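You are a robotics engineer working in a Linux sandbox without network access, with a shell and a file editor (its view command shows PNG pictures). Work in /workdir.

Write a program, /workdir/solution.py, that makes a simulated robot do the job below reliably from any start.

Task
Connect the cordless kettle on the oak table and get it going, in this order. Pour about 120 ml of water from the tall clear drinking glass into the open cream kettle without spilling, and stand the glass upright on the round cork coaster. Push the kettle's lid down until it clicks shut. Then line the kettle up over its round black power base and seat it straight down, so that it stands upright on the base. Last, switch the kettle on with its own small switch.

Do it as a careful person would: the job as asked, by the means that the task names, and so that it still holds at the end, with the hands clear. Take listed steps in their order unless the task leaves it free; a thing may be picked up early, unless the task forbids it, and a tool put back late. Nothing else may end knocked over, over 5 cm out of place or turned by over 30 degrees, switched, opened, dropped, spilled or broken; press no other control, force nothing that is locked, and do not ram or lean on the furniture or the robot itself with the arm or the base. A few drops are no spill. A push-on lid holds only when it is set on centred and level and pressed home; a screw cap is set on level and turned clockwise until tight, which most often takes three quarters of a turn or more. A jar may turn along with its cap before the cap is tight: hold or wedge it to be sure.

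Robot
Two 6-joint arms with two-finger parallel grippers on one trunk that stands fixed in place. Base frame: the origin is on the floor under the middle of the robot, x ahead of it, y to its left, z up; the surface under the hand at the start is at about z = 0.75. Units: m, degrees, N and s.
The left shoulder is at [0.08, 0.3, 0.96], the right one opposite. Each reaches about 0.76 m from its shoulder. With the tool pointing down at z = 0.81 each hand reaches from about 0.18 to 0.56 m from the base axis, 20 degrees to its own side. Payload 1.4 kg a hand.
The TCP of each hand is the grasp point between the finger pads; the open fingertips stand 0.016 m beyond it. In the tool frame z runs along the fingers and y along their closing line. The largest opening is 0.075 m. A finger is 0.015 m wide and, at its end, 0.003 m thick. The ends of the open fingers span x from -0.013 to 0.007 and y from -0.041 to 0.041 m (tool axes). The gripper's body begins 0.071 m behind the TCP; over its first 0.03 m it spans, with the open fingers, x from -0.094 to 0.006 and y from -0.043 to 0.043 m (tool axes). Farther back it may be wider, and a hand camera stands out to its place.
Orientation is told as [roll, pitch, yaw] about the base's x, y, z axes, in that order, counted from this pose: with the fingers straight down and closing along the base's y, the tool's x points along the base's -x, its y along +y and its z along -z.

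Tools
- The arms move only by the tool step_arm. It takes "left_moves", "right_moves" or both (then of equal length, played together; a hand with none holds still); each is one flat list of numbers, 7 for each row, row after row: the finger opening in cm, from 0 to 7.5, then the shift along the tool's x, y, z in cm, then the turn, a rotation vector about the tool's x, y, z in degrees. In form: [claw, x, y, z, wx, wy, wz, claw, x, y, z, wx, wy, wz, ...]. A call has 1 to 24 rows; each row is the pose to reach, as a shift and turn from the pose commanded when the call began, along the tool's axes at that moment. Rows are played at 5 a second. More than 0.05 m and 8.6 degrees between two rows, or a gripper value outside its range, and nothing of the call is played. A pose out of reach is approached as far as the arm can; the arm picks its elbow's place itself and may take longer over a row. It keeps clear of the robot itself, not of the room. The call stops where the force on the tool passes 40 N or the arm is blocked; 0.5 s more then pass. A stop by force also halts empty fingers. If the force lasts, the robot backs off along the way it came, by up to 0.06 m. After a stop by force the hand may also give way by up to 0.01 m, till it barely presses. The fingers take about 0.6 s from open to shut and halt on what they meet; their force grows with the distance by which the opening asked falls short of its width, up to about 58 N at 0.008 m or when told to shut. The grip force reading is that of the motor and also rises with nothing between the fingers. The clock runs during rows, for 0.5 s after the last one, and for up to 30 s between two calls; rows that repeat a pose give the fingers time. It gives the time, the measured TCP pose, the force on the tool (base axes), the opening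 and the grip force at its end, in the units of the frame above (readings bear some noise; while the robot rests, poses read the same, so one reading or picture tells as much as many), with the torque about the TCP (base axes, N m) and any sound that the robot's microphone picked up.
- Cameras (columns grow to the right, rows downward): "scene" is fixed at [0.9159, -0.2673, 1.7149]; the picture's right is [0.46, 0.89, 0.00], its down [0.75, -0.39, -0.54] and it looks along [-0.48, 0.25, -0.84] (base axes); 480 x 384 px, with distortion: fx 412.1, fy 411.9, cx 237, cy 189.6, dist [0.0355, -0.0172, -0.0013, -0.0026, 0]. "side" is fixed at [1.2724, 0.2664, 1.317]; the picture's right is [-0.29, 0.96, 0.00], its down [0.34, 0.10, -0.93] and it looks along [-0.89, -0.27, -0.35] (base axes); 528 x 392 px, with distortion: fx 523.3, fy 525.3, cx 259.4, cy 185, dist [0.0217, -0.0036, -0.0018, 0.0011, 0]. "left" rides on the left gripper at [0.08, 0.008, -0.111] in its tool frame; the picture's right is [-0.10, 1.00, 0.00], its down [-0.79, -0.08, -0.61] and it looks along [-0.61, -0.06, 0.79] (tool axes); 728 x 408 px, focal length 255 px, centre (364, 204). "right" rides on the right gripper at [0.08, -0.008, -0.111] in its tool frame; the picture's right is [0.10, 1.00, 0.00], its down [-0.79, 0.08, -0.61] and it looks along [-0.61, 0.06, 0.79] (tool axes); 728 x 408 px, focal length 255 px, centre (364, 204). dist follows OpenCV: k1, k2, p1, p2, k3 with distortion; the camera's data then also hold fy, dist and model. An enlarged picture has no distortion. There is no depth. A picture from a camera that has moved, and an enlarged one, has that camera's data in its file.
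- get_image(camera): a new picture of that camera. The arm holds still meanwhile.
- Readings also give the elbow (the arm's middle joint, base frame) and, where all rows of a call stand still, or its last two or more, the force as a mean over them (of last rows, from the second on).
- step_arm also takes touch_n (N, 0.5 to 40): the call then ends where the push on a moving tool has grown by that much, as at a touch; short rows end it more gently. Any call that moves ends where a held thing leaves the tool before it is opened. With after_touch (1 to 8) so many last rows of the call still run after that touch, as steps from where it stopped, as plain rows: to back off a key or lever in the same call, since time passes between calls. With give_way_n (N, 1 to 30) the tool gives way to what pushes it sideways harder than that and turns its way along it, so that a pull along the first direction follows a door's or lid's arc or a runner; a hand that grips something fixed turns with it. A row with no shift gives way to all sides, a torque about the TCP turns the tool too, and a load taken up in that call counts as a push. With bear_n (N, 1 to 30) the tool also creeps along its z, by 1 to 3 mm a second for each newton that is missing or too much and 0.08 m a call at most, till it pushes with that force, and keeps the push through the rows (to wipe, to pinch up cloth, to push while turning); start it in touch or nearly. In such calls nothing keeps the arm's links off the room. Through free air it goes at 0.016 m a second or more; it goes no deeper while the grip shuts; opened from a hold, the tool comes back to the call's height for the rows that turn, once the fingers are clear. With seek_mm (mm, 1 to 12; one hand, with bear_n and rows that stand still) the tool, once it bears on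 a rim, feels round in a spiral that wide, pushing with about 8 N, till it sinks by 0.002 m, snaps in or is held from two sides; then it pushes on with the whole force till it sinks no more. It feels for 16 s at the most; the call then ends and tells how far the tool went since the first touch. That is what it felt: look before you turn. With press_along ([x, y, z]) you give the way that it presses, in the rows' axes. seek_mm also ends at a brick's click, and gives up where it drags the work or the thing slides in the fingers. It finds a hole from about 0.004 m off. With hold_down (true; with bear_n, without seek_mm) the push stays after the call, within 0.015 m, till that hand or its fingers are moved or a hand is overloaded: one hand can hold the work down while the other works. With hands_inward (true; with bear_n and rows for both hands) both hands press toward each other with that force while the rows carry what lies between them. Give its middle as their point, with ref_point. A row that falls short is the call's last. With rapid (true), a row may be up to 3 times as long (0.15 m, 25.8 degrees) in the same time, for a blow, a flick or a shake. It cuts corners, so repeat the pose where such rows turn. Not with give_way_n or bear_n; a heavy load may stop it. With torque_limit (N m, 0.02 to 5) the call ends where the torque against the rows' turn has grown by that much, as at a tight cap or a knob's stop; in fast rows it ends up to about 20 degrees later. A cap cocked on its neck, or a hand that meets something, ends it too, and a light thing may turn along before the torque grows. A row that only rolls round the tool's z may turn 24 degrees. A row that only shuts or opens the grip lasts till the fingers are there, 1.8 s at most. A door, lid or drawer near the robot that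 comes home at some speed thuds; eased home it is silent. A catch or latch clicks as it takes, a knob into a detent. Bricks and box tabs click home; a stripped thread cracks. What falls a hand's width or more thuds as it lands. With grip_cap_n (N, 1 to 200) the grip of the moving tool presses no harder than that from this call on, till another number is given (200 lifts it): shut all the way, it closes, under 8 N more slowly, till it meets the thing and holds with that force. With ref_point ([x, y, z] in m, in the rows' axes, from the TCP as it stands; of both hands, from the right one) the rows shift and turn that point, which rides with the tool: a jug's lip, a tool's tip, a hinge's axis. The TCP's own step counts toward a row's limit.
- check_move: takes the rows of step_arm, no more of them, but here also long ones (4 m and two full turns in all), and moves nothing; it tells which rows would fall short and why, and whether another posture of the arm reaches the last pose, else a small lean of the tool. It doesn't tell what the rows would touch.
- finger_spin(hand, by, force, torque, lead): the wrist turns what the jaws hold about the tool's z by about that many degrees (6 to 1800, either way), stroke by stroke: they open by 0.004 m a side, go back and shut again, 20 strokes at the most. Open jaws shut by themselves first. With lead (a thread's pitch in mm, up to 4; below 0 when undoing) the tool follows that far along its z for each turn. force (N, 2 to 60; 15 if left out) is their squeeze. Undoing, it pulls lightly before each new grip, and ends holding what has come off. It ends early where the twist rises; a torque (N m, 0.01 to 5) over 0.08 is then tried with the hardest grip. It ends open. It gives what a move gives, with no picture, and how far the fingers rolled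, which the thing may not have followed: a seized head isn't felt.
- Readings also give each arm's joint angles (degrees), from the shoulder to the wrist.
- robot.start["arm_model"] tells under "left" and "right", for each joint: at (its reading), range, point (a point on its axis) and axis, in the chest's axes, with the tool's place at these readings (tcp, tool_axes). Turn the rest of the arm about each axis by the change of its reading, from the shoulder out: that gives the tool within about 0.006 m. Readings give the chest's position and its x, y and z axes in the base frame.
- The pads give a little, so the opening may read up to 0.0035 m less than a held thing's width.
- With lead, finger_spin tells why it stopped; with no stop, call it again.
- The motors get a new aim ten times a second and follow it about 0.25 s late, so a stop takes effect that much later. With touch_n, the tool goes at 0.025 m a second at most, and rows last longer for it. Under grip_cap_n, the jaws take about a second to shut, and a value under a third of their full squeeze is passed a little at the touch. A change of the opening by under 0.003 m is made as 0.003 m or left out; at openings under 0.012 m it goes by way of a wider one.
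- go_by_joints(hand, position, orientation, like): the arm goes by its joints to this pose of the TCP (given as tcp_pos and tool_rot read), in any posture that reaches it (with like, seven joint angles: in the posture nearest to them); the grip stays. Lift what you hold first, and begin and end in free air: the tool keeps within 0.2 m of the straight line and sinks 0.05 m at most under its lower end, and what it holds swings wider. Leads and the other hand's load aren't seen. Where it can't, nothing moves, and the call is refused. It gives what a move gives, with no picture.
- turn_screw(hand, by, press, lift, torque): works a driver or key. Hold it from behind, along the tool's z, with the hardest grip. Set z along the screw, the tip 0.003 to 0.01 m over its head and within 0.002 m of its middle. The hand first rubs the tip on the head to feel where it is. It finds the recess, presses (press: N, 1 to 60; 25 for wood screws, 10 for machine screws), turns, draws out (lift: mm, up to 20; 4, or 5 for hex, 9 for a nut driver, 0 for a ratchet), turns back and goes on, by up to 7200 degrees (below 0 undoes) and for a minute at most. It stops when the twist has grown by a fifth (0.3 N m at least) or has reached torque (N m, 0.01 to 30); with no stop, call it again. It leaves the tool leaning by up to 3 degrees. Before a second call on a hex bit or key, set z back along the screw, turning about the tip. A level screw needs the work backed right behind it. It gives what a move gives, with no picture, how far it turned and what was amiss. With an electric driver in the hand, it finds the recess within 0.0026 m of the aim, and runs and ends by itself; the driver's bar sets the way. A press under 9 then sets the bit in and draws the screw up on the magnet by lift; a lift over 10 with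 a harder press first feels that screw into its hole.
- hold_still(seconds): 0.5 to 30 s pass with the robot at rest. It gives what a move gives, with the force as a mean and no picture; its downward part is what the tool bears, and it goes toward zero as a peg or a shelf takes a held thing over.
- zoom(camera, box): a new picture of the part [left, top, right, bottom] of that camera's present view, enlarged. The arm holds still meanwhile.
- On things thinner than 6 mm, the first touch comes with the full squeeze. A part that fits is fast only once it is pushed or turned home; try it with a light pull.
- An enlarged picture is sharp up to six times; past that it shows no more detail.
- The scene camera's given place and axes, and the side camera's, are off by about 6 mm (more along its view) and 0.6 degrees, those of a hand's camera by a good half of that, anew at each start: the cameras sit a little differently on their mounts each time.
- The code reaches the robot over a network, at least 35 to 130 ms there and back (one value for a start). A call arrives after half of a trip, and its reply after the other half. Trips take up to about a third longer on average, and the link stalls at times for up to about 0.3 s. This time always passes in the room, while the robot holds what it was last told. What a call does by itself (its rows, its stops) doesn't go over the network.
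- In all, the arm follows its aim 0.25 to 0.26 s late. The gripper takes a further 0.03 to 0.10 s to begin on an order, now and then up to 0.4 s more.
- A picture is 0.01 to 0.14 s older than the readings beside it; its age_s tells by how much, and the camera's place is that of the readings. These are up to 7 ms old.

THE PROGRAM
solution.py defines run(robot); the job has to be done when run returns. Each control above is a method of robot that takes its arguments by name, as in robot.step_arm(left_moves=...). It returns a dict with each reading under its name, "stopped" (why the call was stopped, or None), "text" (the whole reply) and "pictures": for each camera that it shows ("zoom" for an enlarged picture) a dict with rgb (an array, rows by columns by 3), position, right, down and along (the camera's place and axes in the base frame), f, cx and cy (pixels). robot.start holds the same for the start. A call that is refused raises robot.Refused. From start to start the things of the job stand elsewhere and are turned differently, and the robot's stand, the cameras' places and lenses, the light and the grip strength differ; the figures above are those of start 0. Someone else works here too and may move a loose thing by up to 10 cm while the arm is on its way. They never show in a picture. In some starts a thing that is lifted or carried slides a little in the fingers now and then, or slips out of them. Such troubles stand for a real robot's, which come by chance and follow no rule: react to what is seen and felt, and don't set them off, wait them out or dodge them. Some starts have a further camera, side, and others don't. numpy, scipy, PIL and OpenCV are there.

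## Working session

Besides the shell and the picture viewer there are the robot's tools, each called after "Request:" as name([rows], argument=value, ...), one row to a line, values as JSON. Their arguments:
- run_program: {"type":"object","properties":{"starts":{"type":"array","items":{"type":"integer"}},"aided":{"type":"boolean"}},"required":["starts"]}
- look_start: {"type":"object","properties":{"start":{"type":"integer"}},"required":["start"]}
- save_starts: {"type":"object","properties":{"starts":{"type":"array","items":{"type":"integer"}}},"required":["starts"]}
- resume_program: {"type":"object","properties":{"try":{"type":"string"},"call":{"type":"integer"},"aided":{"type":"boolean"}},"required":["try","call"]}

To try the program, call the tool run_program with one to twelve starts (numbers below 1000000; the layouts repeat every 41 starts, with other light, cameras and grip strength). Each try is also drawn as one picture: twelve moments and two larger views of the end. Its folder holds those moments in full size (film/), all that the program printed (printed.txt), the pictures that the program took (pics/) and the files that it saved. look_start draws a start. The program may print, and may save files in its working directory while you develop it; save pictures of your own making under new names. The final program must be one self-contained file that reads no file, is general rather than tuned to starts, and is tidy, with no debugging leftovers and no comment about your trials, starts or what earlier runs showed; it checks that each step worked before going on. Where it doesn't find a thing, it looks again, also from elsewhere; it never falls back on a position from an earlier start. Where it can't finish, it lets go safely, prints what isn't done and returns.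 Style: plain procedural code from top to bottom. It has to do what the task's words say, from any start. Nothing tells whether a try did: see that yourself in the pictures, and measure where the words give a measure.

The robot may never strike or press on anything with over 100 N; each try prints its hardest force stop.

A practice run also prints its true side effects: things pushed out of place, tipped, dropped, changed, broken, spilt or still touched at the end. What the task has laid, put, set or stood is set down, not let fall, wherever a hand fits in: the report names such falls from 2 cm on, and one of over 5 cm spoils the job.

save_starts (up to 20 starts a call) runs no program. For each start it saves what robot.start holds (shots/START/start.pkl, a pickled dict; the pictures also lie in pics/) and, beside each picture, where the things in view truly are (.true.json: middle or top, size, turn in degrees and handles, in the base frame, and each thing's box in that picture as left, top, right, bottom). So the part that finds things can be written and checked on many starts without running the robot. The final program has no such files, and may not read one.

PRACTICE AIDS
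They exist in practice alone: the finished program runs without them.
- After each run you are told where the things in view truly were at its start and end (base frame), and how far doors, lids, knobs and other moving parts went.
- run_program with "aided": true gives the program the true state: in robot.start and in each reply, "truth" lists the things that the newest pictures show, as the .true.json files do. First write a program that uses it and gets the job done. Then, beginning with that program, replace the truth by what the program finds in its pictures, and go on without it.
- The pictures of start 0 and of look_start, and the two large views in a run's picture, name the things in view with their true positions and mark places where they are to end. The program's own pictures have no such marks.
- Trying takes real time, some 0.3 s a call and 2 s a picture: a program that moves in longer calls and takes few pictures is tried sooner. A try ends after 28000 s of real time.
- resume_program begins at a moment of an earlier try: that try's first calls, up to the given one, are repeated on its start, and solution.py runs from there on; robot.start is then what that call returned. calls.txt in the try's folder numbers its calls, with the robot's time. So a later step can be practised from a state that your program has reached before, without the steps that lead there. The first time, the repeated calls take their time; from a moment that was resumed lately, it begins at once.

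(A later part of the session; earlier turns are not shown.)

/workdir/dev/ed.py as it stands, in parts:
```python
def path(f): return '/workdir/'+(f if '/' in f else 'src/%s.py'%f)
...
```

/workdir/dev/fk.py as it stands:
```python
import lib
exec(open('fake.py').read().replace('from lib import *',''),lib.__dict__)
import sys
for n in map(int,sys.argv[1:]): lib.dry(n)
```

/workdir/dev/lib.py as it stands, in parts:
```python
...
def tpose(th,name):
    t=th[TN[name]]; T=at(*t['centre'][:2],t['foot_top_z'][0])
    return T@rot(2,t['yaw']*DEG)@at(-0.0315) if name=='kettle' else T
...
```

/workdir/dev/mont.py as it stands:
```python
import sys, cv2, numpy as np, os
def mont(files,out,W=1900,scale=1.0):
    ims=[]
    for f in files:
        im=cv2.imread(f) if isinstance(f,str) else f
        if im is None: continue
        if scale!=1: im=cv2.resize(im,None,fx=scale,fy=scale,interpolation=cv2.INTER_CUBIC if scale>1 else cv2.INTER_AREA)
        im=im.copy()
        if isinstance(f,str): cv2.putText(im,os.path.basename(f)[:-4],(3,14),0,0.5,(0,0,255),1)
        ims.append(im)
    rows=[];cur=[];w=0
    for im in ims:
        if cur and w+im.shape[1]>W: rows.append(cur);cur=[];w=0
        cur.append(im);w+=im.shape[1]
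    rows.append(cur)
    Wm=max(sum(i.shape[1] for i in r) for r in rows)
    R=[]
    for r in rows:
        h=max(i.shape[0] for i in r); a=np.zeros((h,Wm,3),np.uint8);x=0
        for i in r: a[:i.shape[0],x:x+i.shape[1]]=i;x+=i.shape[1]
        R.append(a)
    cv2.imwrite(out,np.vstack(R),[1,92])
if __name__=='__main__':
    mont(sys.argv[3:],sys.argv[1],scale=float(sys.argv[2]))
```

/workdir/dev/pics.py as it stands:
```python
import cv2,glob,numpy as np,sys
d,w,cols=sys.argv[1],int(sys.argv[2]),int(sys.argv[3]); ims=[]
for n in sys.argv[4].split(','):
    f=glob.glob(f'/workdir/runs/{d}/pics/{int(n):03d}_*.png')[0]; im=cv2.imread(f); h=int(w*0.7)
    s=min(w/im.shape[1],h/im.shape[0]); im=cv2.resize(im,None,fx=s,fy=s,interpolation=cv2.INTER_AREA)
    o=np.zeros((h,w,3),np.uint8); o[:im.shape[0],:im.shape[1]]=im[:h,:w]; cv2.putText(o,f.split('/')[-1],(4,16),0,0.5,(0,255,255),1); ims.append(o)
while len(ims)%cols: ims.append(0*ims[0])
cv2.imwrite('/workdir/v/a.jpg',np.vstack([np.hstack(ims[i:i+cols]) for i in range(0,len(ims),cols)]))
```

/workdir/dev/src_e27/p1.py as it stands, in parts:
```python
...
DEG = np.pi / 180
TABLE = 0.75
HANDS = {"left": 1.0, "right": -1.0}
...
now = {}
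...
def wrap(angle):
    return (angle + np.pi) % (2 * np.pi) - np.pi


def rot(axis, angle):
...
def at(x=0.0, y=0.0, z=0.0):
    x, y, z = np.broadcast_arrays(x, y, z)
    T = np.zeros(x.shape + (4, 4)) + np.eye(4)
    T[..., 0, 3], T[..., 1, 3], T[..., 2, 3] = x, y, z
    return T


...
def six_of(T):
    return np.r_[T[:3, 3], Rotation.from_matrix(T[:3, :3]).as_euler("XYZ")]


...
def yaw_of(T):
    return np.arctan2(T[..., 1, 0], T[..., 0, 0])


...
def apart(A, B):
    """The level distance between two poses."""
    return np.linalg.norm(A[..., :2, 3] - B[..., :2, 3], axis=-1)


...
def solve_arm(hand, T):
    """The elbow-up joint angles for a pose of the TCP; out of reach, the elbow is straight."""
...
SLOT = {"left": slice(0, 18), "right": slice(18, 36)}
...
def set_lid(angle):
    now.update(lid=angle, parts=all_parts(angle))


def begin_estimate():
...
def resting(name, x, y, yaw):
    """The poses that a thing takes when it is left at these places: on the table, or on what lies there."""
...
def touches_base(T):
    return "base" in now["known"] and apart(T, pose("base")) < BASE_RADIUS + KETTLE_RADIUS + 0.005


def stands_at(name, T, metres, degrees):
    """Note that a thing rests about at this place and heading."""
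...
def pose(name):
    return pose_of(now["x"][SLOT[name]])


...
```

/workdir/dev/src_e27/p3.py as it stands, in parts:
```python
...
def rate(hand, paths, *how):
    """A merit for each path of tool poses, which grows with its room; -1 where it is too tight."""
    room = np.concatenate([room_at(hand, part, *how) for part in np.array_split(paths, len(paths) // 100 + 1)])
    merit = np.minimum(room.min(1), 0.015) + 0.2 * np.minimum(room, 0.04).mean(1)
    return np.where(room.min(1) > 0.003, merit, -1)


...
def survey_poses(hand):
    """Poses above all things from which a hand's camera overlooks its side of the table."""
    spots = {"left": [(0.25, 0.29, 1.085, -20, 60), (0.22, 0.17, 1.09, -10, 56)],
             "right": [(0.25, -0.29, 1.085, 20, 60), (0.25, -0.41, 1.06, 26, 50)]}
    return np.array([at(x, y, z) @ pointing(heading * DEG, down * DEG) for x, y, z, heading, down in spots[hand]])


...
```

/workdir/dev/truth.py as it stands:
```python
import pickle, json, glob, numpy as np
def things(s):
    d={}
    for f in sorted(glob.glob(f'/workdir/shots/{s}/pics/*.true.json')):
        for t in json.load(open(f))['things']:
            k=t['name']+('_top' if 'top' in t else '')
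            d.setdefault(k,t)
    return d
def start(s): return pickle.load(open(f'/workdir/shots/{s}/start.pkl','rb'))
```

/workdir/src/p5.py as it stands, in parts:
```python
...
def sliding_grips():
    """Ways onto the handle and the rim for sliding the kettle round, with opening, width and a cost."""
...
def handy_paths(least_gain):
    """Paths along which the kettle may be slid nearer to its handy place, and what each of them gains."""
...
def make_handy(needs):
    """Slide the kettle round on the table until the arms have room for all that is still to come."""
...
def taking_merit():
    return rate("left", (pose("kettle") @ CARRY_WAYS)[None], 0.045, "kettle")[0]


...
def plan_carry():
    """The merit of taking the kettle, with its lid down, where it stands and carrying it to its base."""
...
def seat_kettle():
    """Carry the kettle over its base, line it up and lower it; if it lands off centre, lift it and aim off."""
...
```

View /workdir/runs/051_start775169/film.png

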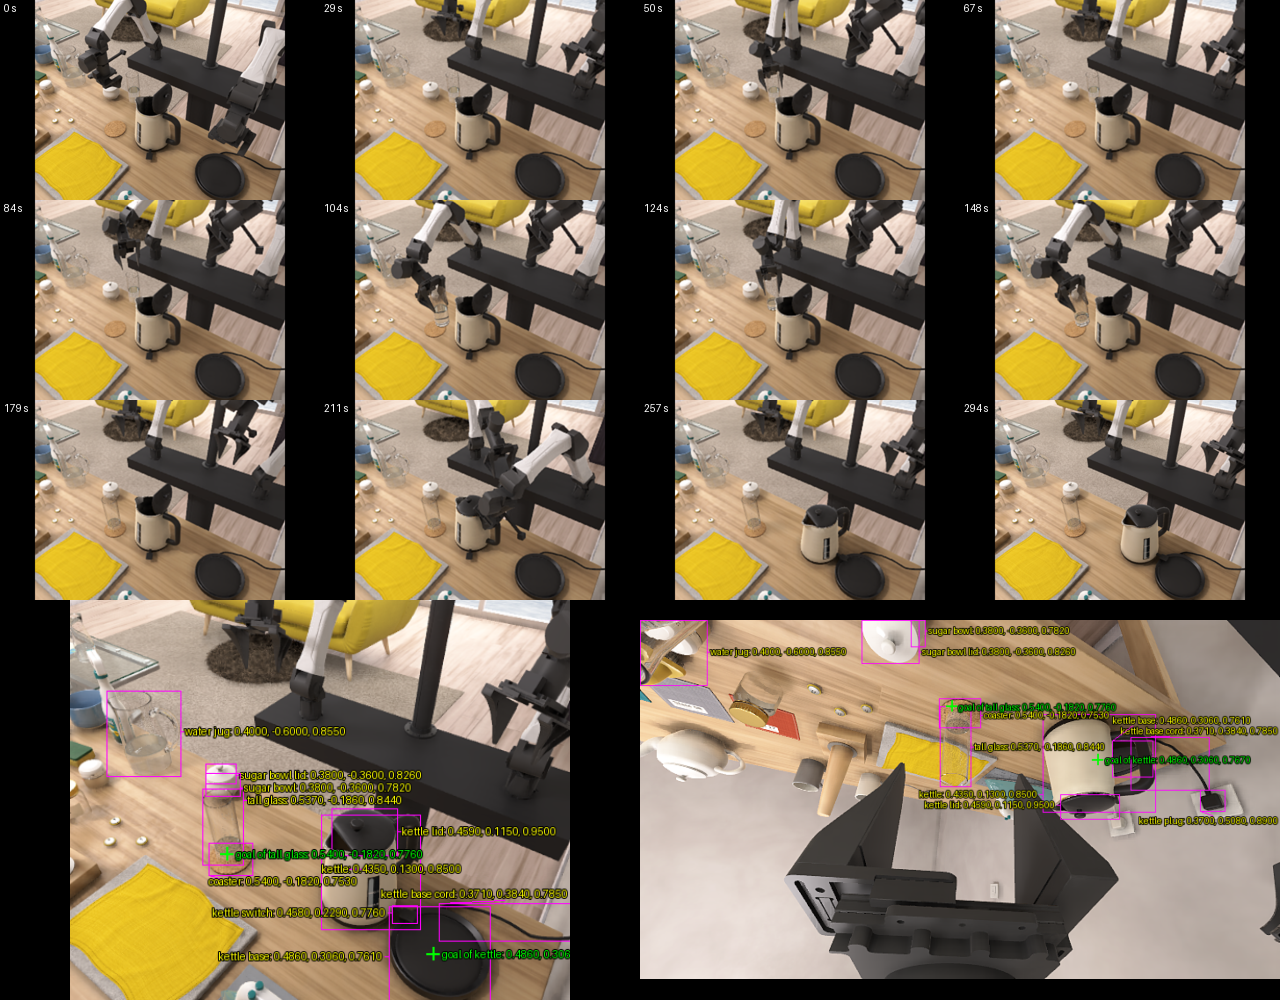

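```bash
cd /workdir; cat dev/fall.sh; ls dev | tr '\n' ' '; cat src/p3.py
```

```text
#!/bin/bash
cd /workdir/dev; export OMP_NUM_THREADS=1 OPENBLAS_NUM_THREADS=1
(python fk.py $(seq 0 19) > ../v/f1.txt 2>&1 &  python fk.py $(seq 20 39) > ../v/f2.txt 2>&1; wait); cat ../v/f1.txt ../v/f2.txt | sed 's/\[122 ml.\] //; s/ calls.*//' | cut -c1-200
Da.pkl Db.pkl an2.py an3.py an4.py blk.py bodyfit.py bodyfit2.py cal0.py e1.py e10.py e11.py e12.py e13.py e14.py e15.py e16.py e17.py e18.py e19.py e2.py e20.py e21.py e22.py e23.py e24.py e25.py e26.py e27.py e28.py e3.py e4.py e5.py e6.py e7.py e8.py e9.py ed.py ends.py err0.pkl expo.py fake.py fall.sh final_033.py final_046.py final_051.py fit.pkl fitshape.py fk.py g1.py g10.py g2.py g2_0.pkl g2_1.pkl g3.py g4.py g5.py g5_0.pkl g5_1.pkl g6.py g7.py g8.py g9.py g9_0.pkl g9_1.pkl harness.py kin.py lagm.py lib.py lv.py lvset.py lvtest.py lvtest2.py mk.sh mont.py o1.txt o2.txt pics.py plan0.py plan0c.py s1.py shape.py show.py src_033 src_e27 st1.py st2.py st3.py st4.py st5.py t1.py t2.py t3.py t4.py t5.py t6.py t7.py t8.py t9.py t_lag.py t_lean.py t_lev.py t_lev2.py t_mem.py t_rim.py t_rim0.py t_sim.py t_slid.py t_slide.py t_sw.py t_sw2.py t_tip.py t_tip2.py t_tip3.py ta.py tb.py tc.py td.py te.py tf.py tg.py th.py ti.py tips.npy tips2.npy tj.py tk.py tl.py tm.py tn.py to.py tp.py tq.py tr.py truth.py ts.py tt.py tu.py tv.py tw.py tx.py ty.py tz.py u1.py u2.py u3.py u4.py vis0.py why.py x_after.py x_block.py x_body.py x_drop.py x_drop2.py x_false.py x_mix.py x_sw.py x_weak.py xcal.py xload.py xmove.py 
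# ---------------------------------------------------------------- clearance

BULK = {"glass": (GLASS_RADIUS, GLASS_HEIGHT), "coaster": (0.05, COASTER_HEIGHT),
        "base": (0.091, BASE_RIM), "bowl": (0.046, 0.095)}
CENTRE = {"glass": (0, 0, 0.06), "kettle": (0.01, 0, 0.09)}
SHELL = {"glass": rings(*[(GLASS_RADIUS, z) for z in np.linspace(0, GLASS_HEIGHT, 7)], count=8),
         "kettle": np.vstack([rings((0.079, 0), (0.076, 0.06), (0.069, 0.12), (0.061, 0.196), count=14),
                              HANDLE_PATH + [HANDLE_RADIUS, 0, 0], [(-0.076, 0, 0.19)],
                              place(SWITCH, np.array([(0.014, -0.012, 0), (0.014, 0.012, 0)]))])}


def from_cylinder(points, radius, low, high):
    out = np.hypot(points[..., 0], points[..., 1]) - radius
    over = np.maximum(low - points[..., 2], points[..., 2] - high)
    return np.hypot(np.maximum(out, 0), np.maximum(over, 0)) + np.minimum(np.maximum(out, over), 0)


def from_segment(points, a, b):
    a, b = np.array(a), np.array(b)
    share = np.clip((points - a) @ (b - a) / np.sum((b - a) ** 2), 0, 1)
    return np.linalg.norm(points - a - share[..., None] * (b - a), axis=-1)


def from_thing(name, T, points):
    points = place(inv(T), points)
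    if name != "kettle":
        return from_cylinder(points, BULK[name][0], 0, BULK[name][1])
    on_lid = place(inv(lid_pose(now["lid"])), points)
    gaps = [from_cylinder(points, np.interp(points[..., 2], [0.03, 0.196], [0.078, 0.06]), 0, KETTLE_HEIGHT),
            from_segment(points, (-0.05, 0, 0.183), (-0.064, 0, 0.188)) - 0.012,
            from_segment(points, SWITCH[:3, 3] * [0.6, 0.6, 1], SWITCH[:3, 3]) - 0.013,
            np.maximum(from_cylinder(on_lid, 0.0585, 0.192, 0.204), -0.042 - on_lid[..., 0]),
            from_cylinder(on_lid + [0.011, 0, 0], 0.013, 0.2, 0.226)]
    bends = HANDLE_PATH[[0, 2, 4, 5, 7, 9]]
    return np.min(gaps + [from_segment(points, a, b) - HANDLE_RADIUS for a, b in zip(bends, bends[1:])], 0)


def from_arm(hand, q, points):
    _, elbow, wrist, tool = [stand(hand) @ T for T in links(hand, q)]
    hub, palm, camera = place(tool, np.array([(-0.0442, 0, -0.1664), (-0.0442, 0, -0.07), (0.087, 0, -0.119)]))
    shoulder, elbow, wrist, tool = [T[:3, 3] for T in (arm_root(hand), elbow, wrist, tool)]
    limbs = [(shoulder, elbow, 0.055), (elbow, wrist, 0.05), (wrist, hub, 0.06),
             (hub, palm, 0.07), (palm, tool, 0.05), (palm, camera, 0.03)]
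    return np.min([from_segment(points, a, b) - radius for a, b, radius in limbs], 0)


def from_room(hand, points):
    """Distance from the trunk, the wall with its plugs, the table's crowded ends and the other arm."""
    x, y, z = np.moveaxis(points, -1, 0)
    wall, other = now["wall"], other_hand(hand)
    return np.min([np.maximum(x - 0.166, z - 0.857), np.hypot(x - 0.01, y) - 0.045,
                   from_cylinder(np.stack([x - 0.06, np.abs(y) - 0.3, z], -1), 0.064, 0.8, 0.995),
                   wall - y, from_segment(points, (0.3, wall - 0.015, 0.89), (0.8, wall - 0.015, 0.89)) - 0.03,
                   np.max([y + 0.49, z - 0.97, 0.27 - x], 0), np.max([0.7 - x, z - 0.9, 0.05 - y], 0),
                   from_arm(other, true_joints(other), points)], 0)


def other_hand(hand):
    return "left" if hand == "right" else "right"


def margin(hand, q, opening, touching=None, grip=None, weight=0.0):
    """The least room that an arm has at true joint angles, to things and to its joints' ends.

    The fingers may touch the thing named. With a grip, the tool's pose on it, that thing rides along.
    """
    tool = tool_at(hand, q)
    centres, radii = arm_balls(hand, q)
    fingers = place(tool, np.vstack([finger_points(opening, side) for side in (-1, 1)]))
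    points = np.concatenate([centres[..., 2:, :], fingers], -2)
    radii = np.r_[radii[2:], np.zeros(fingers.shape[-2])]
    gaps = [points[..., 2] - TABLE - radii]
    if grip is not None:
        points = np.concatenate([points, place(tool @ inv(grip), SHELL[touching])], -2)
        radii = np.r_[radii, np.zeros(len(SHELL[touching]))]
    gaps.append(from_room(hand, points) - radii)
    for name in now["known"]:
        if name != touching:
            gaps.append(from_thing(name, pose(name), points) - radii)
        elif grip is None:
            gaps.append(from_thing(name, pose(name), points[..., radii > 0, :]) - radii[radii > 0])
    turns = joint_room(q - joint_zeros(hand))
    if weight:
        turns = np.minimum(turns, joint_room(q - joint_zeros(hand) - weight * sag_of(hand, q, touching, grip)))
    for shunned in now["shunned"][hand]:
        turns = np.minimum(turns, np.linalg.norm(q - shunned, axis=-1) - 12 * DEG)
    return np.minimum(np.concatenate(gaps, -1).min(-1), 0.008 + 0.2 * turns)


def sag_of(hand, q, name, grip):
    return sag_per_newton(hand, q, place(inv(grip), np.array([CENTRE[name]]))[0])


def sinkage(hand, poses, name, grip, weight):
    """How far the tool trails its aim when it carries a thing at these poses."""
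    q = joints_for(hand, poses @ grip)
    lag = tool_at(hand, q - weight * sag_of(hand, q, name, grip)) - tool_at(hand, q)
    return np.linalg.norm(lag[..., :3, 3], axis=-1)


def room_at(hand, poses, *how):
    return margin(hand, joints_for(hand, poses), *how)


def supposing(name, T, plan, *arguments):
    """What a plan gives if a thing stood at T."""
    kept, now["x"] = now["x"], now["x"].copy()
    now["x"][SLOT[name]] = six_of(T)
    result = plan(*arguments)
    now["x"] = kept
    return result


def rate(hand, paths, *how):
    """A merit for each path of tool poses, which grows with its room; -1 where it is too tight."""
    room = np.concatenate([room_at(hand, part, *how) for part in np.array_split(paths, len(paths) // 100 + 1)])
    merit = np.minimum(room.min(1), 0.015) + 0.2 * np.minimum(room, 0.04).mean(1)
    return np.where(room.min(1) > 0.003, merit, -1)


# ---------------------------------------------------------------- moving

FINGERS_DOWN = np.diag([-1.0, 1.0, -1.0])


def call(name, **arguments):
    reply = getattr(now["robot"], name)(**arguments)
    if "left_tcp_pos" in reply:
        now["reply"] = reply
    now["clicks"] += sum("heard" in words and "click" in words for words in reply["text"].splitlines())
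    return reply


def read_pose(hand):
    T = at(*now["reply"][hand + "_tcp_pos"])
    T[:3, :3] = Rotation.from_euler("xyz", now["reply"][hand + "_tool_rot"], True).as_matrix() @ FINGERS_DOWN
    return T


def play(hand, aims):
    """Send commanded poses as the rows of one call."""
    first = now["aim"][hand]
    rows = [np.r_[100 * now["opening"][hand], 100 * (inv(first) @ T)[:3, 3], turn_between(first, T) / DEG]
            for T in aims]
    reply = call("step_arm", **{hand + "_moves": np.concatenate(rows).tolist()})
    now["aim"][hand] = aims[-1]
    if reply["stopped"]:
        now["aim"][hand], now["trim"][hand] = read_pose(hand), np.zeros(6)
        take_up_aim(hand)
        raise RuntimeError(f"the {hand} arm stopped: {reply['stopped']}")
    return "would meet" not in reply["text"]


def set_opening(hand, opening):
    now["opening"][hand] = opening
    play(hand, [now["aim"][hand]])


def drive(hand, path, step=0.04, angle=8 * DEG, sag=0.0):
    """Take an arm through true joint angles, easing in and out and aiming off by its trim and sag."""
    path = np.atleast_2d(path)
    now["wanted"][hand] = path[-1]
    path = np.vstack([solve_arm(hand, now["aim"][hand]), path - joint_zeros(hand) + now["trim"][hand] - sag])
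    fine = np.linspace(0, len(path) - 1, 20 * len(path))
    path = np.array([np.interp(fine, np.arange(len(path)), column) for column in path.T]).T
    poses = links(hand, path)[3]
    steps = inv(poses[:-1]) @ poses[1:]
    rows = np.r_[0, np.cumsum(np.maximum(np.linalg.norm(steps[:, :3, 3], axis=1) / step,
                                         Rotation.from_matrix(steps[:, :3, :3]).magnitude() / angle))]
    calls = int(rows[-1] / 22) + 1
    count = int(rows[-1] / calls) + 3
    speeds = np.minimum(np.minimum(np.arange(count) + 1, count - np.arange(count)), 3)
    for done in range(calls):
        marks = (done + np.cumsum(speeds) / speeds.sum()) * rows[-1] / calls
        free = play(hand, links(hand, np.array([np.interp(marks, rows, column) for column in path.T]).T)[3])
    if not free and np.linalg.norm(tool_at(hand, now["wanted"][hand]) - tool_pose(hand), axis=0)[3] > 0.02:
        now["shunned"][hand].append(now["wanted"][hand])
        take_up_aim(hand)
        raise RuntimeError(f"the {hand} arm comes too near to the robot")


def move(hand, goal, step=0.02):
    """Take the empty hand along a straight line."""
    drive(hand, joints_for(hand, line(tool_pose(hand), goal)), step, 6 * DEG)


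def learn_trim(hand):
    """From now on aim off by what the last move has fallen short; gives that shortfall at the TCP."""
    lacking = now["wanted"][hand] - true_joints(hand)
    now["trim"][hand] = now["trim"][hand] + np.clip(lacking, -2.5 * DEG, 2.5 * DEG)
    return np.linalg.norm(tool_at(hand, now["wanted"][hand])[:3, 3] - tool_pose(hand)[:3, 3])


def take_up_aim(hand):
    """Make sure that the pose which the robot holds as commanded is the one that is noted here."""
    T, q, held = read_pose(hand), read_joints(hand), now["held"]
    if holds(hand) and still_held():
        T = links(hand, np.clip(q - held["weight"] * sag_of(hand, q, held["name"], held["grip"]), LOWEST, HIGHEST))[3]
    turns = Rotation.from_matrix(T[:3, :3] @ FINGERS_DOWN).as_euler("xyz", True)
    call("go_by_joints", hand=hand, position=T[:3, 3].tolist(), orientation=turns.tolist(),
         like=list(now["reply"][hand + "_joint angles"]))
    now["aim"][hand] = T


def route(hand, nodes):
    """The cheapest way by straight joint moves from the first node to the second; tight spots cost dearly."""
    opening = max(now["opening"][hand], read_opening(hand))
    room = margin(hand, nodes, opening)
    least = min(0.015, room[:2].min() - 0.003)
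    nodes = nodes[room >= least]
    a, b = np.triu_indices(len(nodes), 1)
    shares = np.linspace(0, 1, 18)[:, None]
    between = nodes[a, None] + shares * (nodes[b] - nodes[a])[:, None]
    room = np.concatenate([margin(hand, part, opening) for part in np.array_split(between, len(a) // 100 + 1)])
    lengths = np.linalg.norm((nodes[b] - nodes[a]) * [1, 1, 1, 0.5, 0.5, 0.3], axis=1)
    costs = np.zeros((len(nodes), len(nodes)))
    costs[a, b] = (room.min(1) >= least) * (0.1 + lengths * (1 + np.mean((0.04 / np.maximum(room, 0.008)) ** 2, 1)))
    next_node = dijkstra(costs, directed=False, indices=1, return_predecessors=True)[1]
    order = [0]
    while order[-1] > 1 or len(order) == 1:
        order.append(next_node[order[-1]])
    return nodes[order[1:]] if order[-1] == 1 else None


def travel(hand, goal, opening, toward=None):
    """Take the empty hand to a pose by a free way. On the way toward a thing, it stops short to look at that."""
    for _ in range(2):
        present, wanted = [margin(hand, true_joints(hand), width) for width in (read_opening(hand), opening)]
        if present < 0.002 or wanted < min(0.01, present - 0.002):
            back_off(hand, opening)
    now["opening"][hand], now["trim"][hand] = opening, np.zeros(6)
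    ends = np.array([tool_pose(hand), goal])
    nearby = [at(z=up) @ ends @ at(z=-back) for up, back in ((0, 0), (0.06, 0), (0, 0.06), (0.08, 0.06), (0.16, 0.04))]
    poses = np.concatenate(nearby + [survey_poses(hand)])
    x, y, z, heading, down = np.random.default_rng(0).uniform(
        (0.2, -0.1, 1.0, -1.6, 0.2), (0.55, 0.42, 1.25, 0.8, 1.2), (30, 5)).T
    aloft = at(x, y * HANDS[hand], z) @ pointing(heading * HANDS[hand], down)
    for nodes in (poses, np.concatenate([poses, aloft])):
        way = route(hand, joints_for(hand, nodes))
        if way is not None:
            break
    else:
        raise RuntimeError(f"the {hand} arm finds no free way")
    for start, q in zip([true_joints(hand), *way], way):
        leg = np.linspace(start, q, 30)
        near = np.linalg.norm(tool_at(hand, leg)[:, :3, 3] - goal[:3, 3], axis=1) < 0.11
        if toward and near.any():
            drive(hand, leg[near.argmax()])
            look_again(hand, toward)
            toward = None
        drive(hand, q)
    if np.linalg.norm(read_pose(hand)[:3, 3] - now["aim"][hand][:3, 3]) > 0.02:
        take_up_aim(hand)
        drive(hand, way[-1])


def back_off(hand, opening):
    """Draw the hand some centimetres away from what it is at, to where its fingers can take this opening."""
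    T = tool_pose(hand)
    level = unit(T[:3, 2] * [1, 1, 0])
    ways = [-T[:3, 2], -level, (0, 0, 1), unit([0, 0, 1] - level), unit([0, 0, 2.5] - level)]
    poses = at(*np.moveaxis(np.array(ways)[:, None] * np.linspace(0.012, 0.06, 5)[:, None], -1, 0)) @ T
    room = room_at(hand, poses, read_opening(hand))
    merit = 4 * np.minimum(room, 0.012).mean(1) + np.minimum(room[:, -1], 0.02)
    move(hand, poses[np.argmax(merit + np.minimum(room_at(hand, poses[:, -1], opening), 0.03)), -1])


def survey_poses(hand):
    """Poses above all things from which a hand's camera overlooks its side of the table."""
    spots = {"left": [(0.25, 0.29, 1.085, -20, 60), (0.22, 0.17, 1.09, -10, 56)],
             "right": [(0.25, -0.29, 1.085, 20, 60), (0.25, -0.41, 1.06, 26, 50)]}
    return np.array([at(x, y, z) @ pointing(heading * DEG, down * DEG) for x, y, z, heading, down in spots[hand]])


def rise(hand):
    """Lift a hand straight up from where it starts, tipping it no more than its wrist needs."""
    T = tool_pose(hand)
    for height in (T[2, 3] + 0.07, 1.02):
        poses = at(*T[:2, 3], height) @ pointing(0, np.arange(90, 50, -3) * DEG)
        move(hand, poses[np.argmax(joint_room(joints_for(hand, poses)) > 0)], 0.04)
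    take_up_aim(hand)
    drive(hand, joints_for(hand, survey_poses(hand)[0]))
```

```bash
cd /workdir; python dev/pics.py 051_start775169 560 3 202,204,205,216,220,222
```

```text
(no output)
```

View /workdir/v/a.jpg

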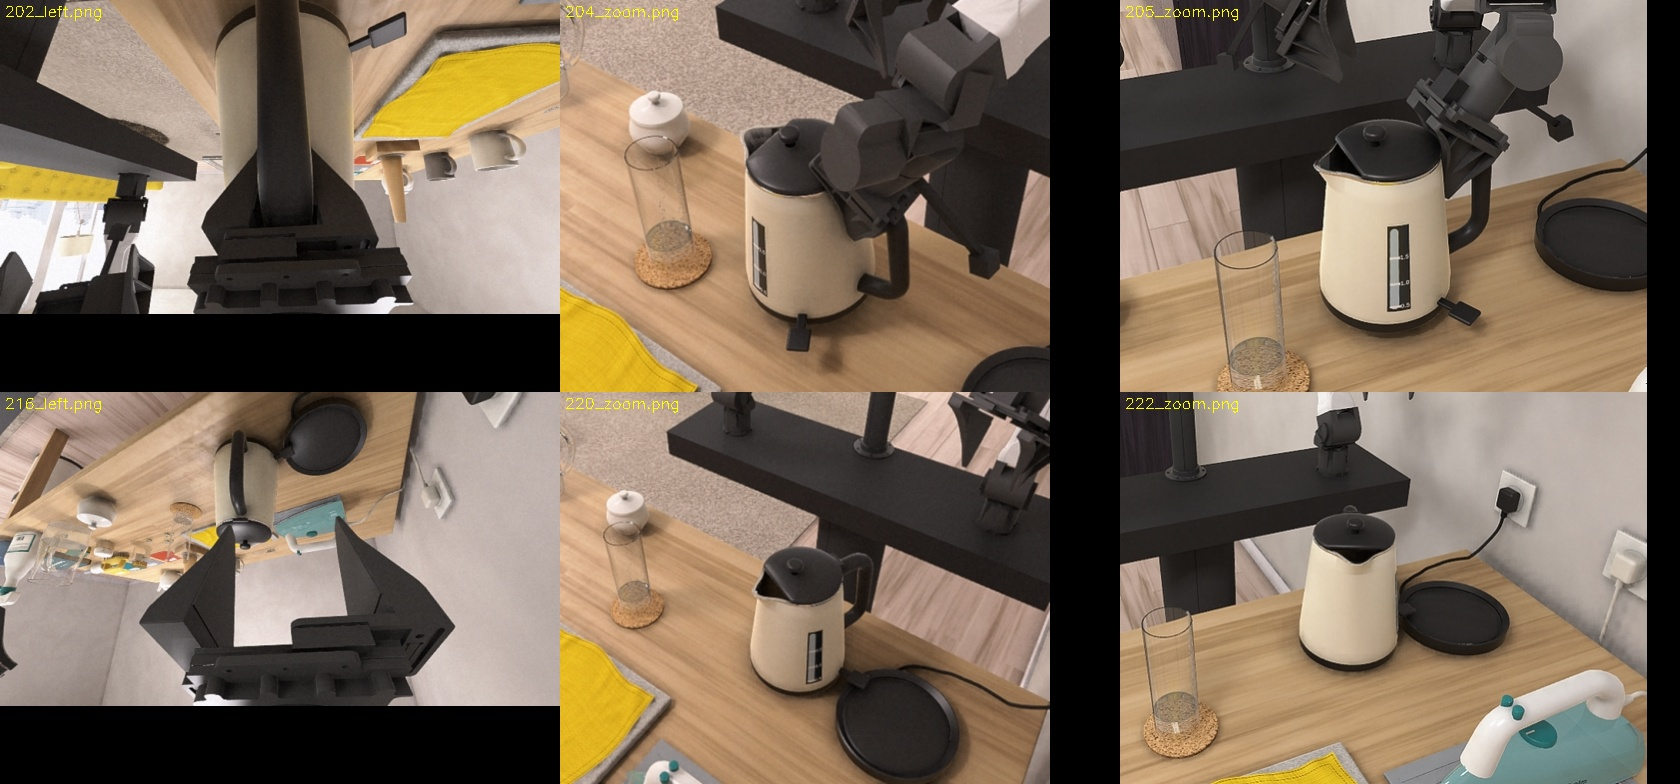

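```bash
cd /workdir; cat dev/fk.py; cat dev/fake.py | head -90; grep -n "def touches_base" -A22 src/p1.py src/p2.py; cat dev/t_lean.py | head -40
```

```text
import lib
exec(open('fake.py').read().replace('from lib import *',''),lib.__dict__)
import sys
for n in map(int,sys.argv[1:]): lib.dry(n)
"""Planner dry run with ideal kinematics and true places."""
from lib import *
import traceback
class Fake:
    class Refused(Exception): pass
    def __init__(s, n):
        s.start=start(n); s.r={k:v for k,v in s.start.items() if k!='pictures'}; s.t=0; s.calls=0; s.th=things(n); s.level=0.08; s.worst=1
    def put(s,h,T):
        q=solve_arm(h,T); g=HANDS[h]; s.r[h+'_joint angles']=list(np.degrees([-g*q[0],q[1],0,q[2],q[3],g*q[4]+np.pi/2,-g*q[5]]))
        s.r[h+'_tcp_pos']=T[:3,3]; s.r[h+'_tool_rot']=Rotation.from_matrix(T[:3,:3]@FINGERS_DOWN).as_euler('xyz',True)
    def reply(s): s.calls+=1; return dict(s.r,stopped=None,text='')
    def step_arm(s,**kw):
        (k,v),=kw.items(); h=k.split('_')[0]; rows=np.reshape(v,(-1,7)); s.t+=len(rows)*0.2+0.6
        P=at(*(rows[:,1:4]/100).T); P[:,:3,:3]=Rotation.from_rotvec(rows[:,4:]*DEG).as_matrix(); Q=np.concatenate([[np.eye(4)],P]); D=inv(Q[:-1])@Q[1:]
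        if len(rows)>24 or np.linalg.norm(D[:,:3,3],axis=1).max()>0.05 or Rotation.from_matrix(D[:,:3,:3]).magnitude().max()>8.6*DEG: raise s.Refused('rows %d %.3f %.1f'%(len(rows),np.linalg.norm(D[:,:3,3],axis=1).max(),Rotation.from_matrix(D[:,:3,:3]).magnitude().max()/DEG))
        T=now['aim'][h]@P[-1]
        if holds(h) and now['held']['weight']>0: T=links(h,now['wanted'][h])[3]
        s.put(h,T); s.r[h+'_grip_width']=rows[-1,0]/100
        if rows[-1,0]==0: s.r[h+'_grip_width']=s.width
        return s.reply()
    def go_by_joints(s,**kw): return s.reply()
    def hold_still(s,seconds): s.t+=seconds; return s.reply()
def dry(n,change=None,verbose=False):
    R=Fake(n); R.width=0; notes=[]; G=globals(); keep=dict(G)
    def survey(names,needed):
        for k in names:
            if k not in now['known']: stands_at(k,tpose(R.th,k)@(np.eye(4) if k=='kettle' else np.eye(4)),0.002,1)
        if change and not notes: change(); notes.append('')
    def grasp(h,name,o,w): R.width=w; keep['grasp'](h,name,o,w); notes.append('%s:%s%.0f'%(h[0],name[0] if w>0.01 else 'rim',yaw_of(pose(name))/DEG%360))
    def let_go(): nm=now['held']['name']; R.width=0; keep['let_go'](); notes.append('>%.0f'%(yaw_of(pose(nm))/DEG%360))
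    def read_level(*a): return R.level
    def back_off(h,*a): keep['back_off'](h,*a); notes.append('b'+h[0])
    def watch(h,*a):
        keep['watch'](h,*a); e=place(tool_pose(h),CAMERA_SPOT[None])[0]; notes.append('w%s(%.0f %.0f %.0f)'%(h[0],*(100*e))) if verbose else 0
    def lamp_is_lit(): R.lamp=R.__dict__.get('lamp',0)+1; return R.lamp>1
    def way_to(g):
        p=keep['way_to'](g); notes.append('^%.0f'%(1000*(p[:,2,3].max()-TABLE))) if p[:,2,3].max()>max(g[2,3],pose(now['held']['name'])[2,3])+0.01 else 0; return p
    def tip_glass(a,b,t): keep['tip_glass'](a,b,t); R.level=0.031; notes.append('pour %.0f %.0f m%.0f'%(a/DEG,b/DEG,1000*plan_pour(now['held']['grip'])[0]))
    def see_lid():
        R.seen=R.__dict__.get('seen',0)+1
        if R.seen>2: set_lid(0.0); now['clicks']+=1
    def press(h,T,d): move(h,T); return True
    G.update(way_to=way_to,look_at_hold=lambda *a:None,survey=survey,grasp=grasp,let_go=let_go,read_level=read_level,back_off=back_off,watch=watch,lamp_is_lit=lamp_is_lit,look_at=lambda *a:[None],tip_glass=tip_glass,see_lid=see_lid,press_until_click=press,look=lambda *a:None,observe=lambda *a:0,observe_held=lambda *a:None,take_in=lambda *a:0,print=lambda *a:notes.append('['+str(a[0]).replace('Trouble with ','').replace('All steps are done.','OK').replace('Poured about ','')+']'))
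    t0=time.time()
    try: run(R)
    except Exception: traceback.print_exc()
    G.pop('print'); G.update({k:v for k,v in keep.items() if callable(v)})
    out=[]; [out.append(a) for a in notes if not (a.startswith('[') and a in out)]
    print('%2d'%n,' '.join(out),'| %d calls %.0fs cpu %.0f'%(R.calls,R.t,time.time()-t0),flush=True)
src/p1.py:318:def touches_base(T):
src/p1.py-319-    return "base" in now["known"] and apart(T, pose("base")) < BASE_RADIUS + KETTLE_RADIUS + 0.005
src/p1.py-320-
src/p1.py-321-
src/p1.py-322-def stands_at(name, T, metres, degrees):
src/p1.py-323-    """Note that a thing rests about at this place and heading."""
src/p1.py-324-    T = resting(name, T[0, 3], T[1, 3], yaw_of(T))
src/p1.py-325-    sigma = spread([metres, metres, 0], [0, 0, degrees if name == "kettle" else 0])
src/p1.py-326-    if name == "kettle" and touches_base(T):
src/p1.py-327-        sigma += spread([0, 0, 0.003], [2.5, 2.5, 0]) * (1 + 5 * tilt_of(T))
src/p1.py-328-    forget(name, six_of(T), sigma)
src/p1.py-329-    now["known"].add(name)
src/p1.py-330-
src/p1.py-331-
src/p1.py-332-def pose(name):
src/p1.py-333-    return pose_of(now["x"][SLOT[name]])
src/p1.py-334-
src/p1.py-335-
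src/p1.py-336-def stand(hand, x=None):
src/p1.py-337-    """The small pose by which the whole arm is out of place."""
src/p1.py-338-    errors = (now["x"] if x is None else x)[..., SLOT[hand]]
src/p1.py-339-    return arm_root(hand) @ pose_of(errors[..., 6:12]) @ inv(arm_root(hand))
src/p1.py-340-
from lib import *
import collections
cnt=collections.Counter(); tot=0
def slide_kettle(hand,ways,opening,width,path):
    now['x']=now['x'].copy(); now['x'][SLOT['kettle']]=six_of(path[-1]); now['did']+=hand[0]
import lib; lib.slide_kettle=slide_kettle
for s in (runs(29)+[-x for x in runs(27)])[int(sys.argv[1])::2]:
    log=load(29 if s>0 else 27,abs(s))
    i=max(k for k,l in enumerate(log) if l.get('state',{}).get('held') is None and 'known' in l.get('state',{}) and l['state']['lid']==0 and 'base' in l['state']['known'] and np.hypot(*(l['state']['x'][SLOT['kettle']][:2]-l['state']['x'][SLOT['base']][:2]))>0.18)
    l=log[i]; now.update(reply=log[-1]['reply'],wall=0.475,held=None,shunned={'left':[],'right':[]}); begin_estimate(); now.update(x=l['state']['x'].copy(),P=l['state']['P'].copy(),known=set(l['state']['known'])); set_lid(0.0)
    now['wall']=max(0.475,pose('base')[1,3]+0.165)
    K=pose('kettle'); seat=plan_carry()[1]; out=''; x0=now['x'].copy()
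    for d in (0.16,0.125,0.095):
        t=1-d/apart(K,seat); p=K[:2,3]+t*(seat-K)[:2,3]
        for late in (0.3,1):
            yaw=yaw_of(K)+wrap(yaw_of(seat)-yaw_of(K))*t**late
            now['x']=x0.copy(); now['x'][SLOT['kettle']]=six_of(resting('kettle',p[0],p[1],yaw)); now['did']=''
            try:
                if taking_merit()<0:
                    draw_off_base(); now['did']+='.'; make_handy([plan_carry])
            except RuntimeError as e: now['did']+='X'
            out+=' %-6s'%(now['did'] or '-')
        out+=' |'
    print(s,out,flush=True)
```

```bash
cd /workdir; grep -n "def resting" -A16 src/p1.py; grep -n "RADIUS\b.*=\|^SWITCH" src/p1.py | head; cat > dev/t_fall.py <<'EOF'
from lib import *
import lib
def setup(s):
    st=start(s); th=things(s)
    now.update(reply=dict(st),wall=0.475,held=None,shunned={'left':[],'right':[]},wanted={},way_out=dict.fromkeys(HANDS)); begin_estimate()
    for h,g in HANDS.items():
        q=solve_arm(h,survey_poses(h)[0]); now['reply'][h+'_joint angles']=list(np.degrees([-g*q[0],q[1],0,q[2],q[3],g*q[4]+np.pi/2,-g*q[5]]))
    for k in ('base','coaster','bowl','kettle'): stands_at(k,tpose(th,k),0.002,1)
    stands_at('glass',pose('coaster'),0.002,1); set_lid(0.0)
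    now['wall']=max(0.475,pose('base')[1,3]+0.165)
if __name__=='__main__':
    setup(23); stands_at('kettle',at(0.463,0.116,TABLE)@rot(2,153*DEG),0.002,1)
    print(pose('base')[:3,3],touches_base(pose('kettle')),'take',taking_merit(),'carry',plan_carry()[0])
    K=pose('kettle'); paths,gains=handy_paths(0.002); print(len(paths))
    for hand in HANDS:
        for i,(ways,opening,width,cost) in enumerate(sliding_grips()):
            m=rate(hand,(K@ways)[None],opening,'kettle')[0]
            if m>0: print(hand,i,round(m,4),rate(hand,paths@ways[-1],width,'kettle',ways[-1]).max(),rate(hand,paths[:,-1:]@ways[-1],width,'kettle',ways[-1]).max())
EOF
cd dev; python t_fall.py
```

```text
304:def resting(name, x, y, yaw):
305-    """The poses that a thing takes when it is left at these places: on the table, or on what lies there."""
306-    T = at(x, y, TABLE)
307-    if name == "glass" and "coaster" in now["known"]:
308-        T = T @ at(z=COASTER_HEIGHT * (apart(T, pose("coaster")) < 0.045))
309-    if name == "kettle" and "base" in now["known"]:
310-        dx, dy = x - pose("base")[0, 3], y - pose("base")[1, 3]
311-        past_rim, away = np.hypot(dx, dy) - BASE_RADIUS, np.arctan2(dy, dx)
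312-        lean = np.arctan2(BASE_RIM, past_rim + KETTLE_RADIUS) * (past_rim > 0) * (past_rim < KETTLE_RADIUS)
313-        height = np.where(past_rim > 0, KETTLE_RADIUS * np.sin(lean), BASE_SEAT + 0.002)
314-        T = T @ at(z=height) @ rot(2, away) @ rot(1, lean) @ rot(2, -away)
315-    return T @ rot(2, yaw)
316-
317-
318-def touches_base(T):
319-    return "base" in now["known"] and apart(T, pose("base")) < BASE_RADIUS + KETTLE_RADIUS + 0.005
320-
207:GLASS_RADIUS, GLASS_HEIGHT, BORE, GLASS_FLOOR = 0.03, 0.176, 0.0281, 0.01
209:BASE_RADIUS, BASE_SEAT, BASE_RIM = 0.0895, 0.017, 0.023
210:KETTLE_RADIUS, KETTLE_HEIGHT = 0.078, 0.196
215:HANDLE_RADIUS = 0.0112
217:SWITCH = rot(2, -60 * DEG) @ at(0.1124, 0, 0.0228)
234:    ball = HANDLE_RADIUS * rings(*[(np.cos(a), np.sin(a)) for a in np.arange(-3, 4) * 0.45], count=14)
[0.486 0.306 0.75 ] False take 0.02137627378982206 carry -0.02314369866424615
28
left 0 0.0215 -1.0 0.023
left 1 0.0215 -1.0 0.023
left 2 0.0224 -1.0 0.023
left 3 0.0216 -1.0 0.023
left 4 0.0228 -1.0 0.023
left 5 0.0217 -1.0 0.023
left 6 0.0147 -1.0 0.023
left 7 0.0219 -1.0 0.023
left 9 0.021 -1.0 0.023
left 11 0.021 -1.0 0.023
left 13 0.0209 -1.0 0.023
left 15 0.0207 -1.0 0.023
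left 17 0.0206 -1.0 0.023
right 15 0.0198 -1.0 0.023
right 17 0.0206 -1.0 0.023
```

```bash
cd /workdir; cat dev/lib.py | head -30; cat > dev/t_fall2.py <<'EOF'
from t_fall import *
def slide_kettle(hand,ways,opening,width,path):
    now['x']=now['x'].copy(); now['x'][SLOT['kettle']]=six_of(resting('kettle',*path[-1][:2,3],yaw_of(path[-1]))); now['did']+=hand[0]
lib.slide_kettle=slide_kettle
class Stop(Exception): pass
def watch(*a): raise Stop()
lib.watch=watch
rng=np.random.default_rng(int(sys.argv[1]))
for s in list(range(41))[int(sys.argv[1])%2::2]:
    setup(s); now['did']=''; now['seatings']=0
    stands_at('kettle',at(*rng.normal(0,0.015,2))@at(0.485,0.025,TABLE)@rot(2,95*DEG),0.002,1)
    try: make_handy([plan_carry])
    except RuntimeError: print(s,'no start'); continue
    K=pose('kettle'); seat=plan_carry()[1]; out=''; x0=now['x'].copy()
    for t in (0.15,0.25,0.35,0.45,0.55,0.65,0.75,0.85):
        p=K[:2,3]+t*(seat-K)[:2,3]+rng.normal(0,0.012,2); late=rng.choice([1,1,0.5,2])
        yaw=yaw_of(K)+wrap(yaw_of(seat)-yaw_of(K))*t**late+rng.normal(0,8)*DEG
        now['x']=x0.copy(); now['x'][SLOT['kettle']]=six_of(resting('kettle',p[0],p[1],yaw)); now['did']=''; d=apart(pose('kettle'),pose('base'))
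        for attempt in range(2):
            try: seat_kettle()
            except Stop: now['did']+='!'*(not touches_base(pose('kettle')) and plan_carry()[0]<0); break
            except RuntimeError as e: now['did']+='X'
        if now['did'].endswith('X'): now['did']+='(%.3f,%.3f,%.0f)'%(p[0],p[1],yaw/DEG%360)
        out+=' %3.0f:%-3s'%(1000*d,now['did'] or '-')
    print('%2d'%s,out,flush=True)
EOF
cd dev; export OMP_NUM_THREADS=1 OPENBLAS_NUM_THREADS=1; time (python t_fall2.py 0 > ../v/f1.txt 2>&1 & python t_fall2.py 1 > ../v/f2.txt 2>&1; wait); cat ../v/f1.txt ../v/f2.txt | cut -c1-200
```

```text
import sys,glob; sys.path.insert(0,'/workdir/dev')
from truth import things,start
from mont import mont
for f in sorted(glob.glob('/workdir/src/p[0-9].py')): exec(compile(open(f).read(),f,'exec'))
import pickle,time
np.set_printoptions(precision=3,suppress=True,linewidth=200)
TN={'kettle':'kettle','base':'kettle base','coaster':'coaster','glass':'tall glass','bowl':'sugar bowl'}
def tpose(th,name):
    t=th[TN[name]]; T=at(*t['centre'][:2],t['foot_top_z'][0])
    return T@rot(2,t['yaw']*DEG)@at(-0.0315) if name=='kettle' else T
def draw(view,names=None,scale=1):
    im=view['rgb'].astype(np.uint8)[:,:,::-1].copy(); im[view['free']==0]=im[view['free']==0]//2+np.array([60,0,0],np.uint8)
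    im=cv2.resize(im,None,fx=scale,fy=scale,interpolation=cv2.INTER_CUBIC)
    for n in (now['known'] if names is None else names):
        uv,nn,s,_,_=trace(view,n)
        if len(uv)<2: continue
        sc,fr=[a[0] for a in edge_scores(view,uv[None],nn,s,1.2)]
        for u,c,f in zip(uv,sc,fr):
            if f: cv2.circle(im,tuple(np.round(((u+.5)*scale-.5)*16).astype(int)),18,(0,255,0) if c>0.4 else (0,0,255),-1,shift=4)
    return im
def load(run,s='*'):
    f=glob.glob('/workdir/runs/%03d_start%s/log.pkl'%(run,s))[0]; log=pickle.load(open(f,'rb')); rep=None
    for l in log:
        if 'left_tcp_pos' in l['r']: rep=l['r']
        l['reply']=rep
    return log
def pic(p): return dict(p,rgb=cv2.imdecode(np.frombuffer(p['rgb'],np.uint8),1))
def view_of(l,c=None):
    now['reply']=l['reply']; k=c or list(l['r']['pictures'])[0]
    return make_view(c or l['kw']['camera'],pic(l['r']['pictures'][k]))
Traceback (most recent call last):
  File "/workdir/dev/t_fall2.py", line 20, in <module>
    try: seat_kettle()
         ~~~~~~~~~~~^^
  File "/workdir/src/p5.py", line 536, in seat_kettle
    watch("right", "base", at(z=0.06) @ pose("base"), stops)
    ~~~~~^^^^^^^^^^^^^^^^^^^^^^^^^^^^^^^^^^^^^^^^^^^^^^^^^^^
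  File "/workdir/dev/t_fall2.py", line 6, in watch
    def watch(*a): raise Stop()
                   ^^^^^^^^^^^^
Stop

During handling of the above exception, another exception occurred:

Traceback (most recent call last):
  File "/workdir/dev/t_fall2.py", line 21, in <module>
    except Stop: now['did']+='!'*(not touches_base(pose('kettle')) and plan_carry()[0]<0); break
                             ~~~^^~~~~~~~~~~~~~~~~~~~~~~~~~~~~~~~~~~~~~~~~~~~~~~~~~~~~~~~
TypeError: can't multiply sequence by non-int of type 'numpy.bool'
Traceback (most recent call last):
  File "/workdir/dev/t_fall2.py", line 20, in <module>
    try: seat_kettle()
         ~~~~~~~~~~~^^
  File "/workdir/src/p5.py", line 536, in seat_kettle
    watch("right", "base", at(z=0.06) @ pose("base"), stops)
    ~~~~~^^^^^^^^^^^^^^^^^^^^^^^^^^^^^^^^^^^^^^^^^^^^^^^^^^^
  File "/workdir/dev/t_fall2.py", line 6, in watch
    def watch(*a): raise Stop()
                   ^^^^^^^^^^^^
Stop

During handling of the above exception, another exception occurred:

Traceback (most recent call last):
  File "/workdir/dev/t_fall2.py", line 21, in <module>
    except Stop: now['did']+='!'*(not touches_base(pose('kettle')) and plan_carry()[0]<0); break
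                             ~~~^^~~~~~~~~~~~~~~~~~~~~~~~~~~~~~~~~~~~~~~~~~~~~~~~~~~~~~~~
TypeError: can't multiply sequence by non-int of type 'numpy.bool'
real	0m3.323s
user	0m6.015s
sys	0m0.377s
```

```bash
cd /workdir/dev; sed -i "s/'!'\*(not touches_base(pose('kettle')) and plan_carry()\[0\]<0)/'!'*int(plan_carry()[0]<0)/" t_fall2.py; export OMP_NUM_THREADS=1 OPENBLAS_NUM_THREADS=1; time (python t_fall2.py 0 > ../v/f1.txt 2>&1 & python t_fall2.py 1 > ../v/f2.txt 2>&1; wait); cat ../v/f1.txt ../v/f2.txt | cut -c1-200
```

```text
 0  291:l   249:-   228:l   203:l   157:-   103:-    76:!    56:-  
 2  172:-   155:!   158:!   117:!    86:-    88:-    70:-    48:-  
 4  296:-   240:l   223:-   166:-   143:!   127:!   102:!    62:-  
 6  198:l   174:l   139:!   112:-    93:!    77:-    47:-    25:-  
 8  254:l   210:-   196:XX(0.501,0.122,149) 152:!   110:!    92:-    65:!    52:-  
10  212:-   180:XX(0.498,0.083,119) 159:!   112:-   125:-    81:!    52:-    58:!  
12  252:-   206:-   216:l   166:!   143:!   112:!    63:lll  44:-  
14  286:l   269:l   249:l   209:-   149:!   140:-    77:!    76:-  
16  274:l   236:-   212:l   162:!   133:-    84:-    92:!    56:-  
18  230:-   224:l   208:ll  165:-   145:-    97:!    73:!    46:-  
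20  228:l   210:-   184:XX(0.481,0.134,144) 142:!   122:!    94:-    85:-    38:!  
22  204:-   169:!   125:!   104:!   114:-    78:-    70:-    37:-  
24  268:-   269:l   233:l   180:XX(0.473,0.203,173) 161:!   107:-    96:-    63:-  
26  219:-   187:XX(0.480,0.094,143) 160:!   155:!   104:-    86:!    67:!    43:-  
28  254:l   243:l   193:-   163:-   130:!   118:-    71:-    56:-  
30  338:l   310:l   267:l   228:l   181:-   144:-   100:!    71:-  
32  181:XX(0.446,0.086,148) 196:ll  142:!   129:-   125:-    87:!    78:-    35:-  
34  235:l   226:l   209:-   159:!   135:!    81:!    75:-    59:-  
36  341:l   317:-   253:-   219:l   183:ll  165:-   112:!    63:-  
38  336:l   303:l   256:l   195:l   169:-   128:!   116:!    49:-  
Traceback (most recent call last):
  File "/workdir/dev/t_fall2.py", line 10, in <module>
    setup(s); now['did']=''; now['seatings']=0
    ~~~~~^^^
  File "/workdir/dev/t_fall.py", line 4, in setup
    st=start(s); th=things(s)
  File "/workdir/dev/truth.py", line 9, in start
    def start(s): return pickle.load(open(f'/workdir/shots/{s}/start.pkl','rb'))
                                     ~~~~^^^^^^^^^^^^^^^^^^^^^^^^^^^^^^^^^^^^^^
FileNotFoundError: [Errno 2] No such file or directory: '/workdir/shots/40/start.pkl'
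 1  228:l   179:l   163:-   142:-   116:-    91:-    97:-    34:-  
 3  325:-   327:-   282:l   226:-   191:-   155:!    91:-    76:-  
 5  251:-   197:-   165:!   145:!   142:!    91:!    68:!    37:!  
 7  230:l   199:l   182:-   135:-   136:!    90:-    70:-    54:-  
 9  212:XX(0.479,0.048,139) 185:XX(0.494,0.073,122) 170:!   142:-   126:!    73:-    58:!    35:-  
11  215:l   178:-   148:!   127:-   115:!    84:-    81:-    28:-  
13  156:-   165:-   147:!   132:!    94:!    50:!    61:!    45:-  
15  265:-   230:l   202:XX(0.481,0.118,175) 175:-   130:!   102:!    72:!    56:-  
17  230:-   173:XX(0.444,0.087,157) 167:!   126:!   107:!    76:!    58:!    27:-  
19  218:-   234:-   192:-   181:-   147:!    93:!    78:!    30:-  
21  210:XX(0.473,0.050,145) 177:XX(0.498,0.082,131) 157:!   136:-   110:-    91:!    62:!    42:-  
23  255:-   192:-   196:l   152:-   136:!   119:-    60:-    37:-  
25  273:-   256:l   184:XX(0.499,0.178,143) 194:-   133:!    94:!    92:-    44:-  
27  210:-   180:-   175:-   155:-   105:-    81:!    75:-    27:-  
29  238:l   223:l   169:!   161:!   129:!   110:-    62:!    33:-  
31  254:l   197:ll  167:!   165:!   134:-   112:!    74:!    36:-  
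33  266:l   224:l   219:-   172:!   169:!    84:!    93:-    42:-  
35  215:l   172:-   138:!   104:!    88:!    88:!    56:-    33:-  
37  205:ll  199:-   174:XX(0.513,0.112,138) 130:!   108:!    79:-    68:!    38:-  
39  267:-   253:l   203:l   185:XX(0.451,0.186,169) 175:-   114:-    96:-    51:-  
real	3m8.853s
user	5m44.840s
sys	0m14.374s
```

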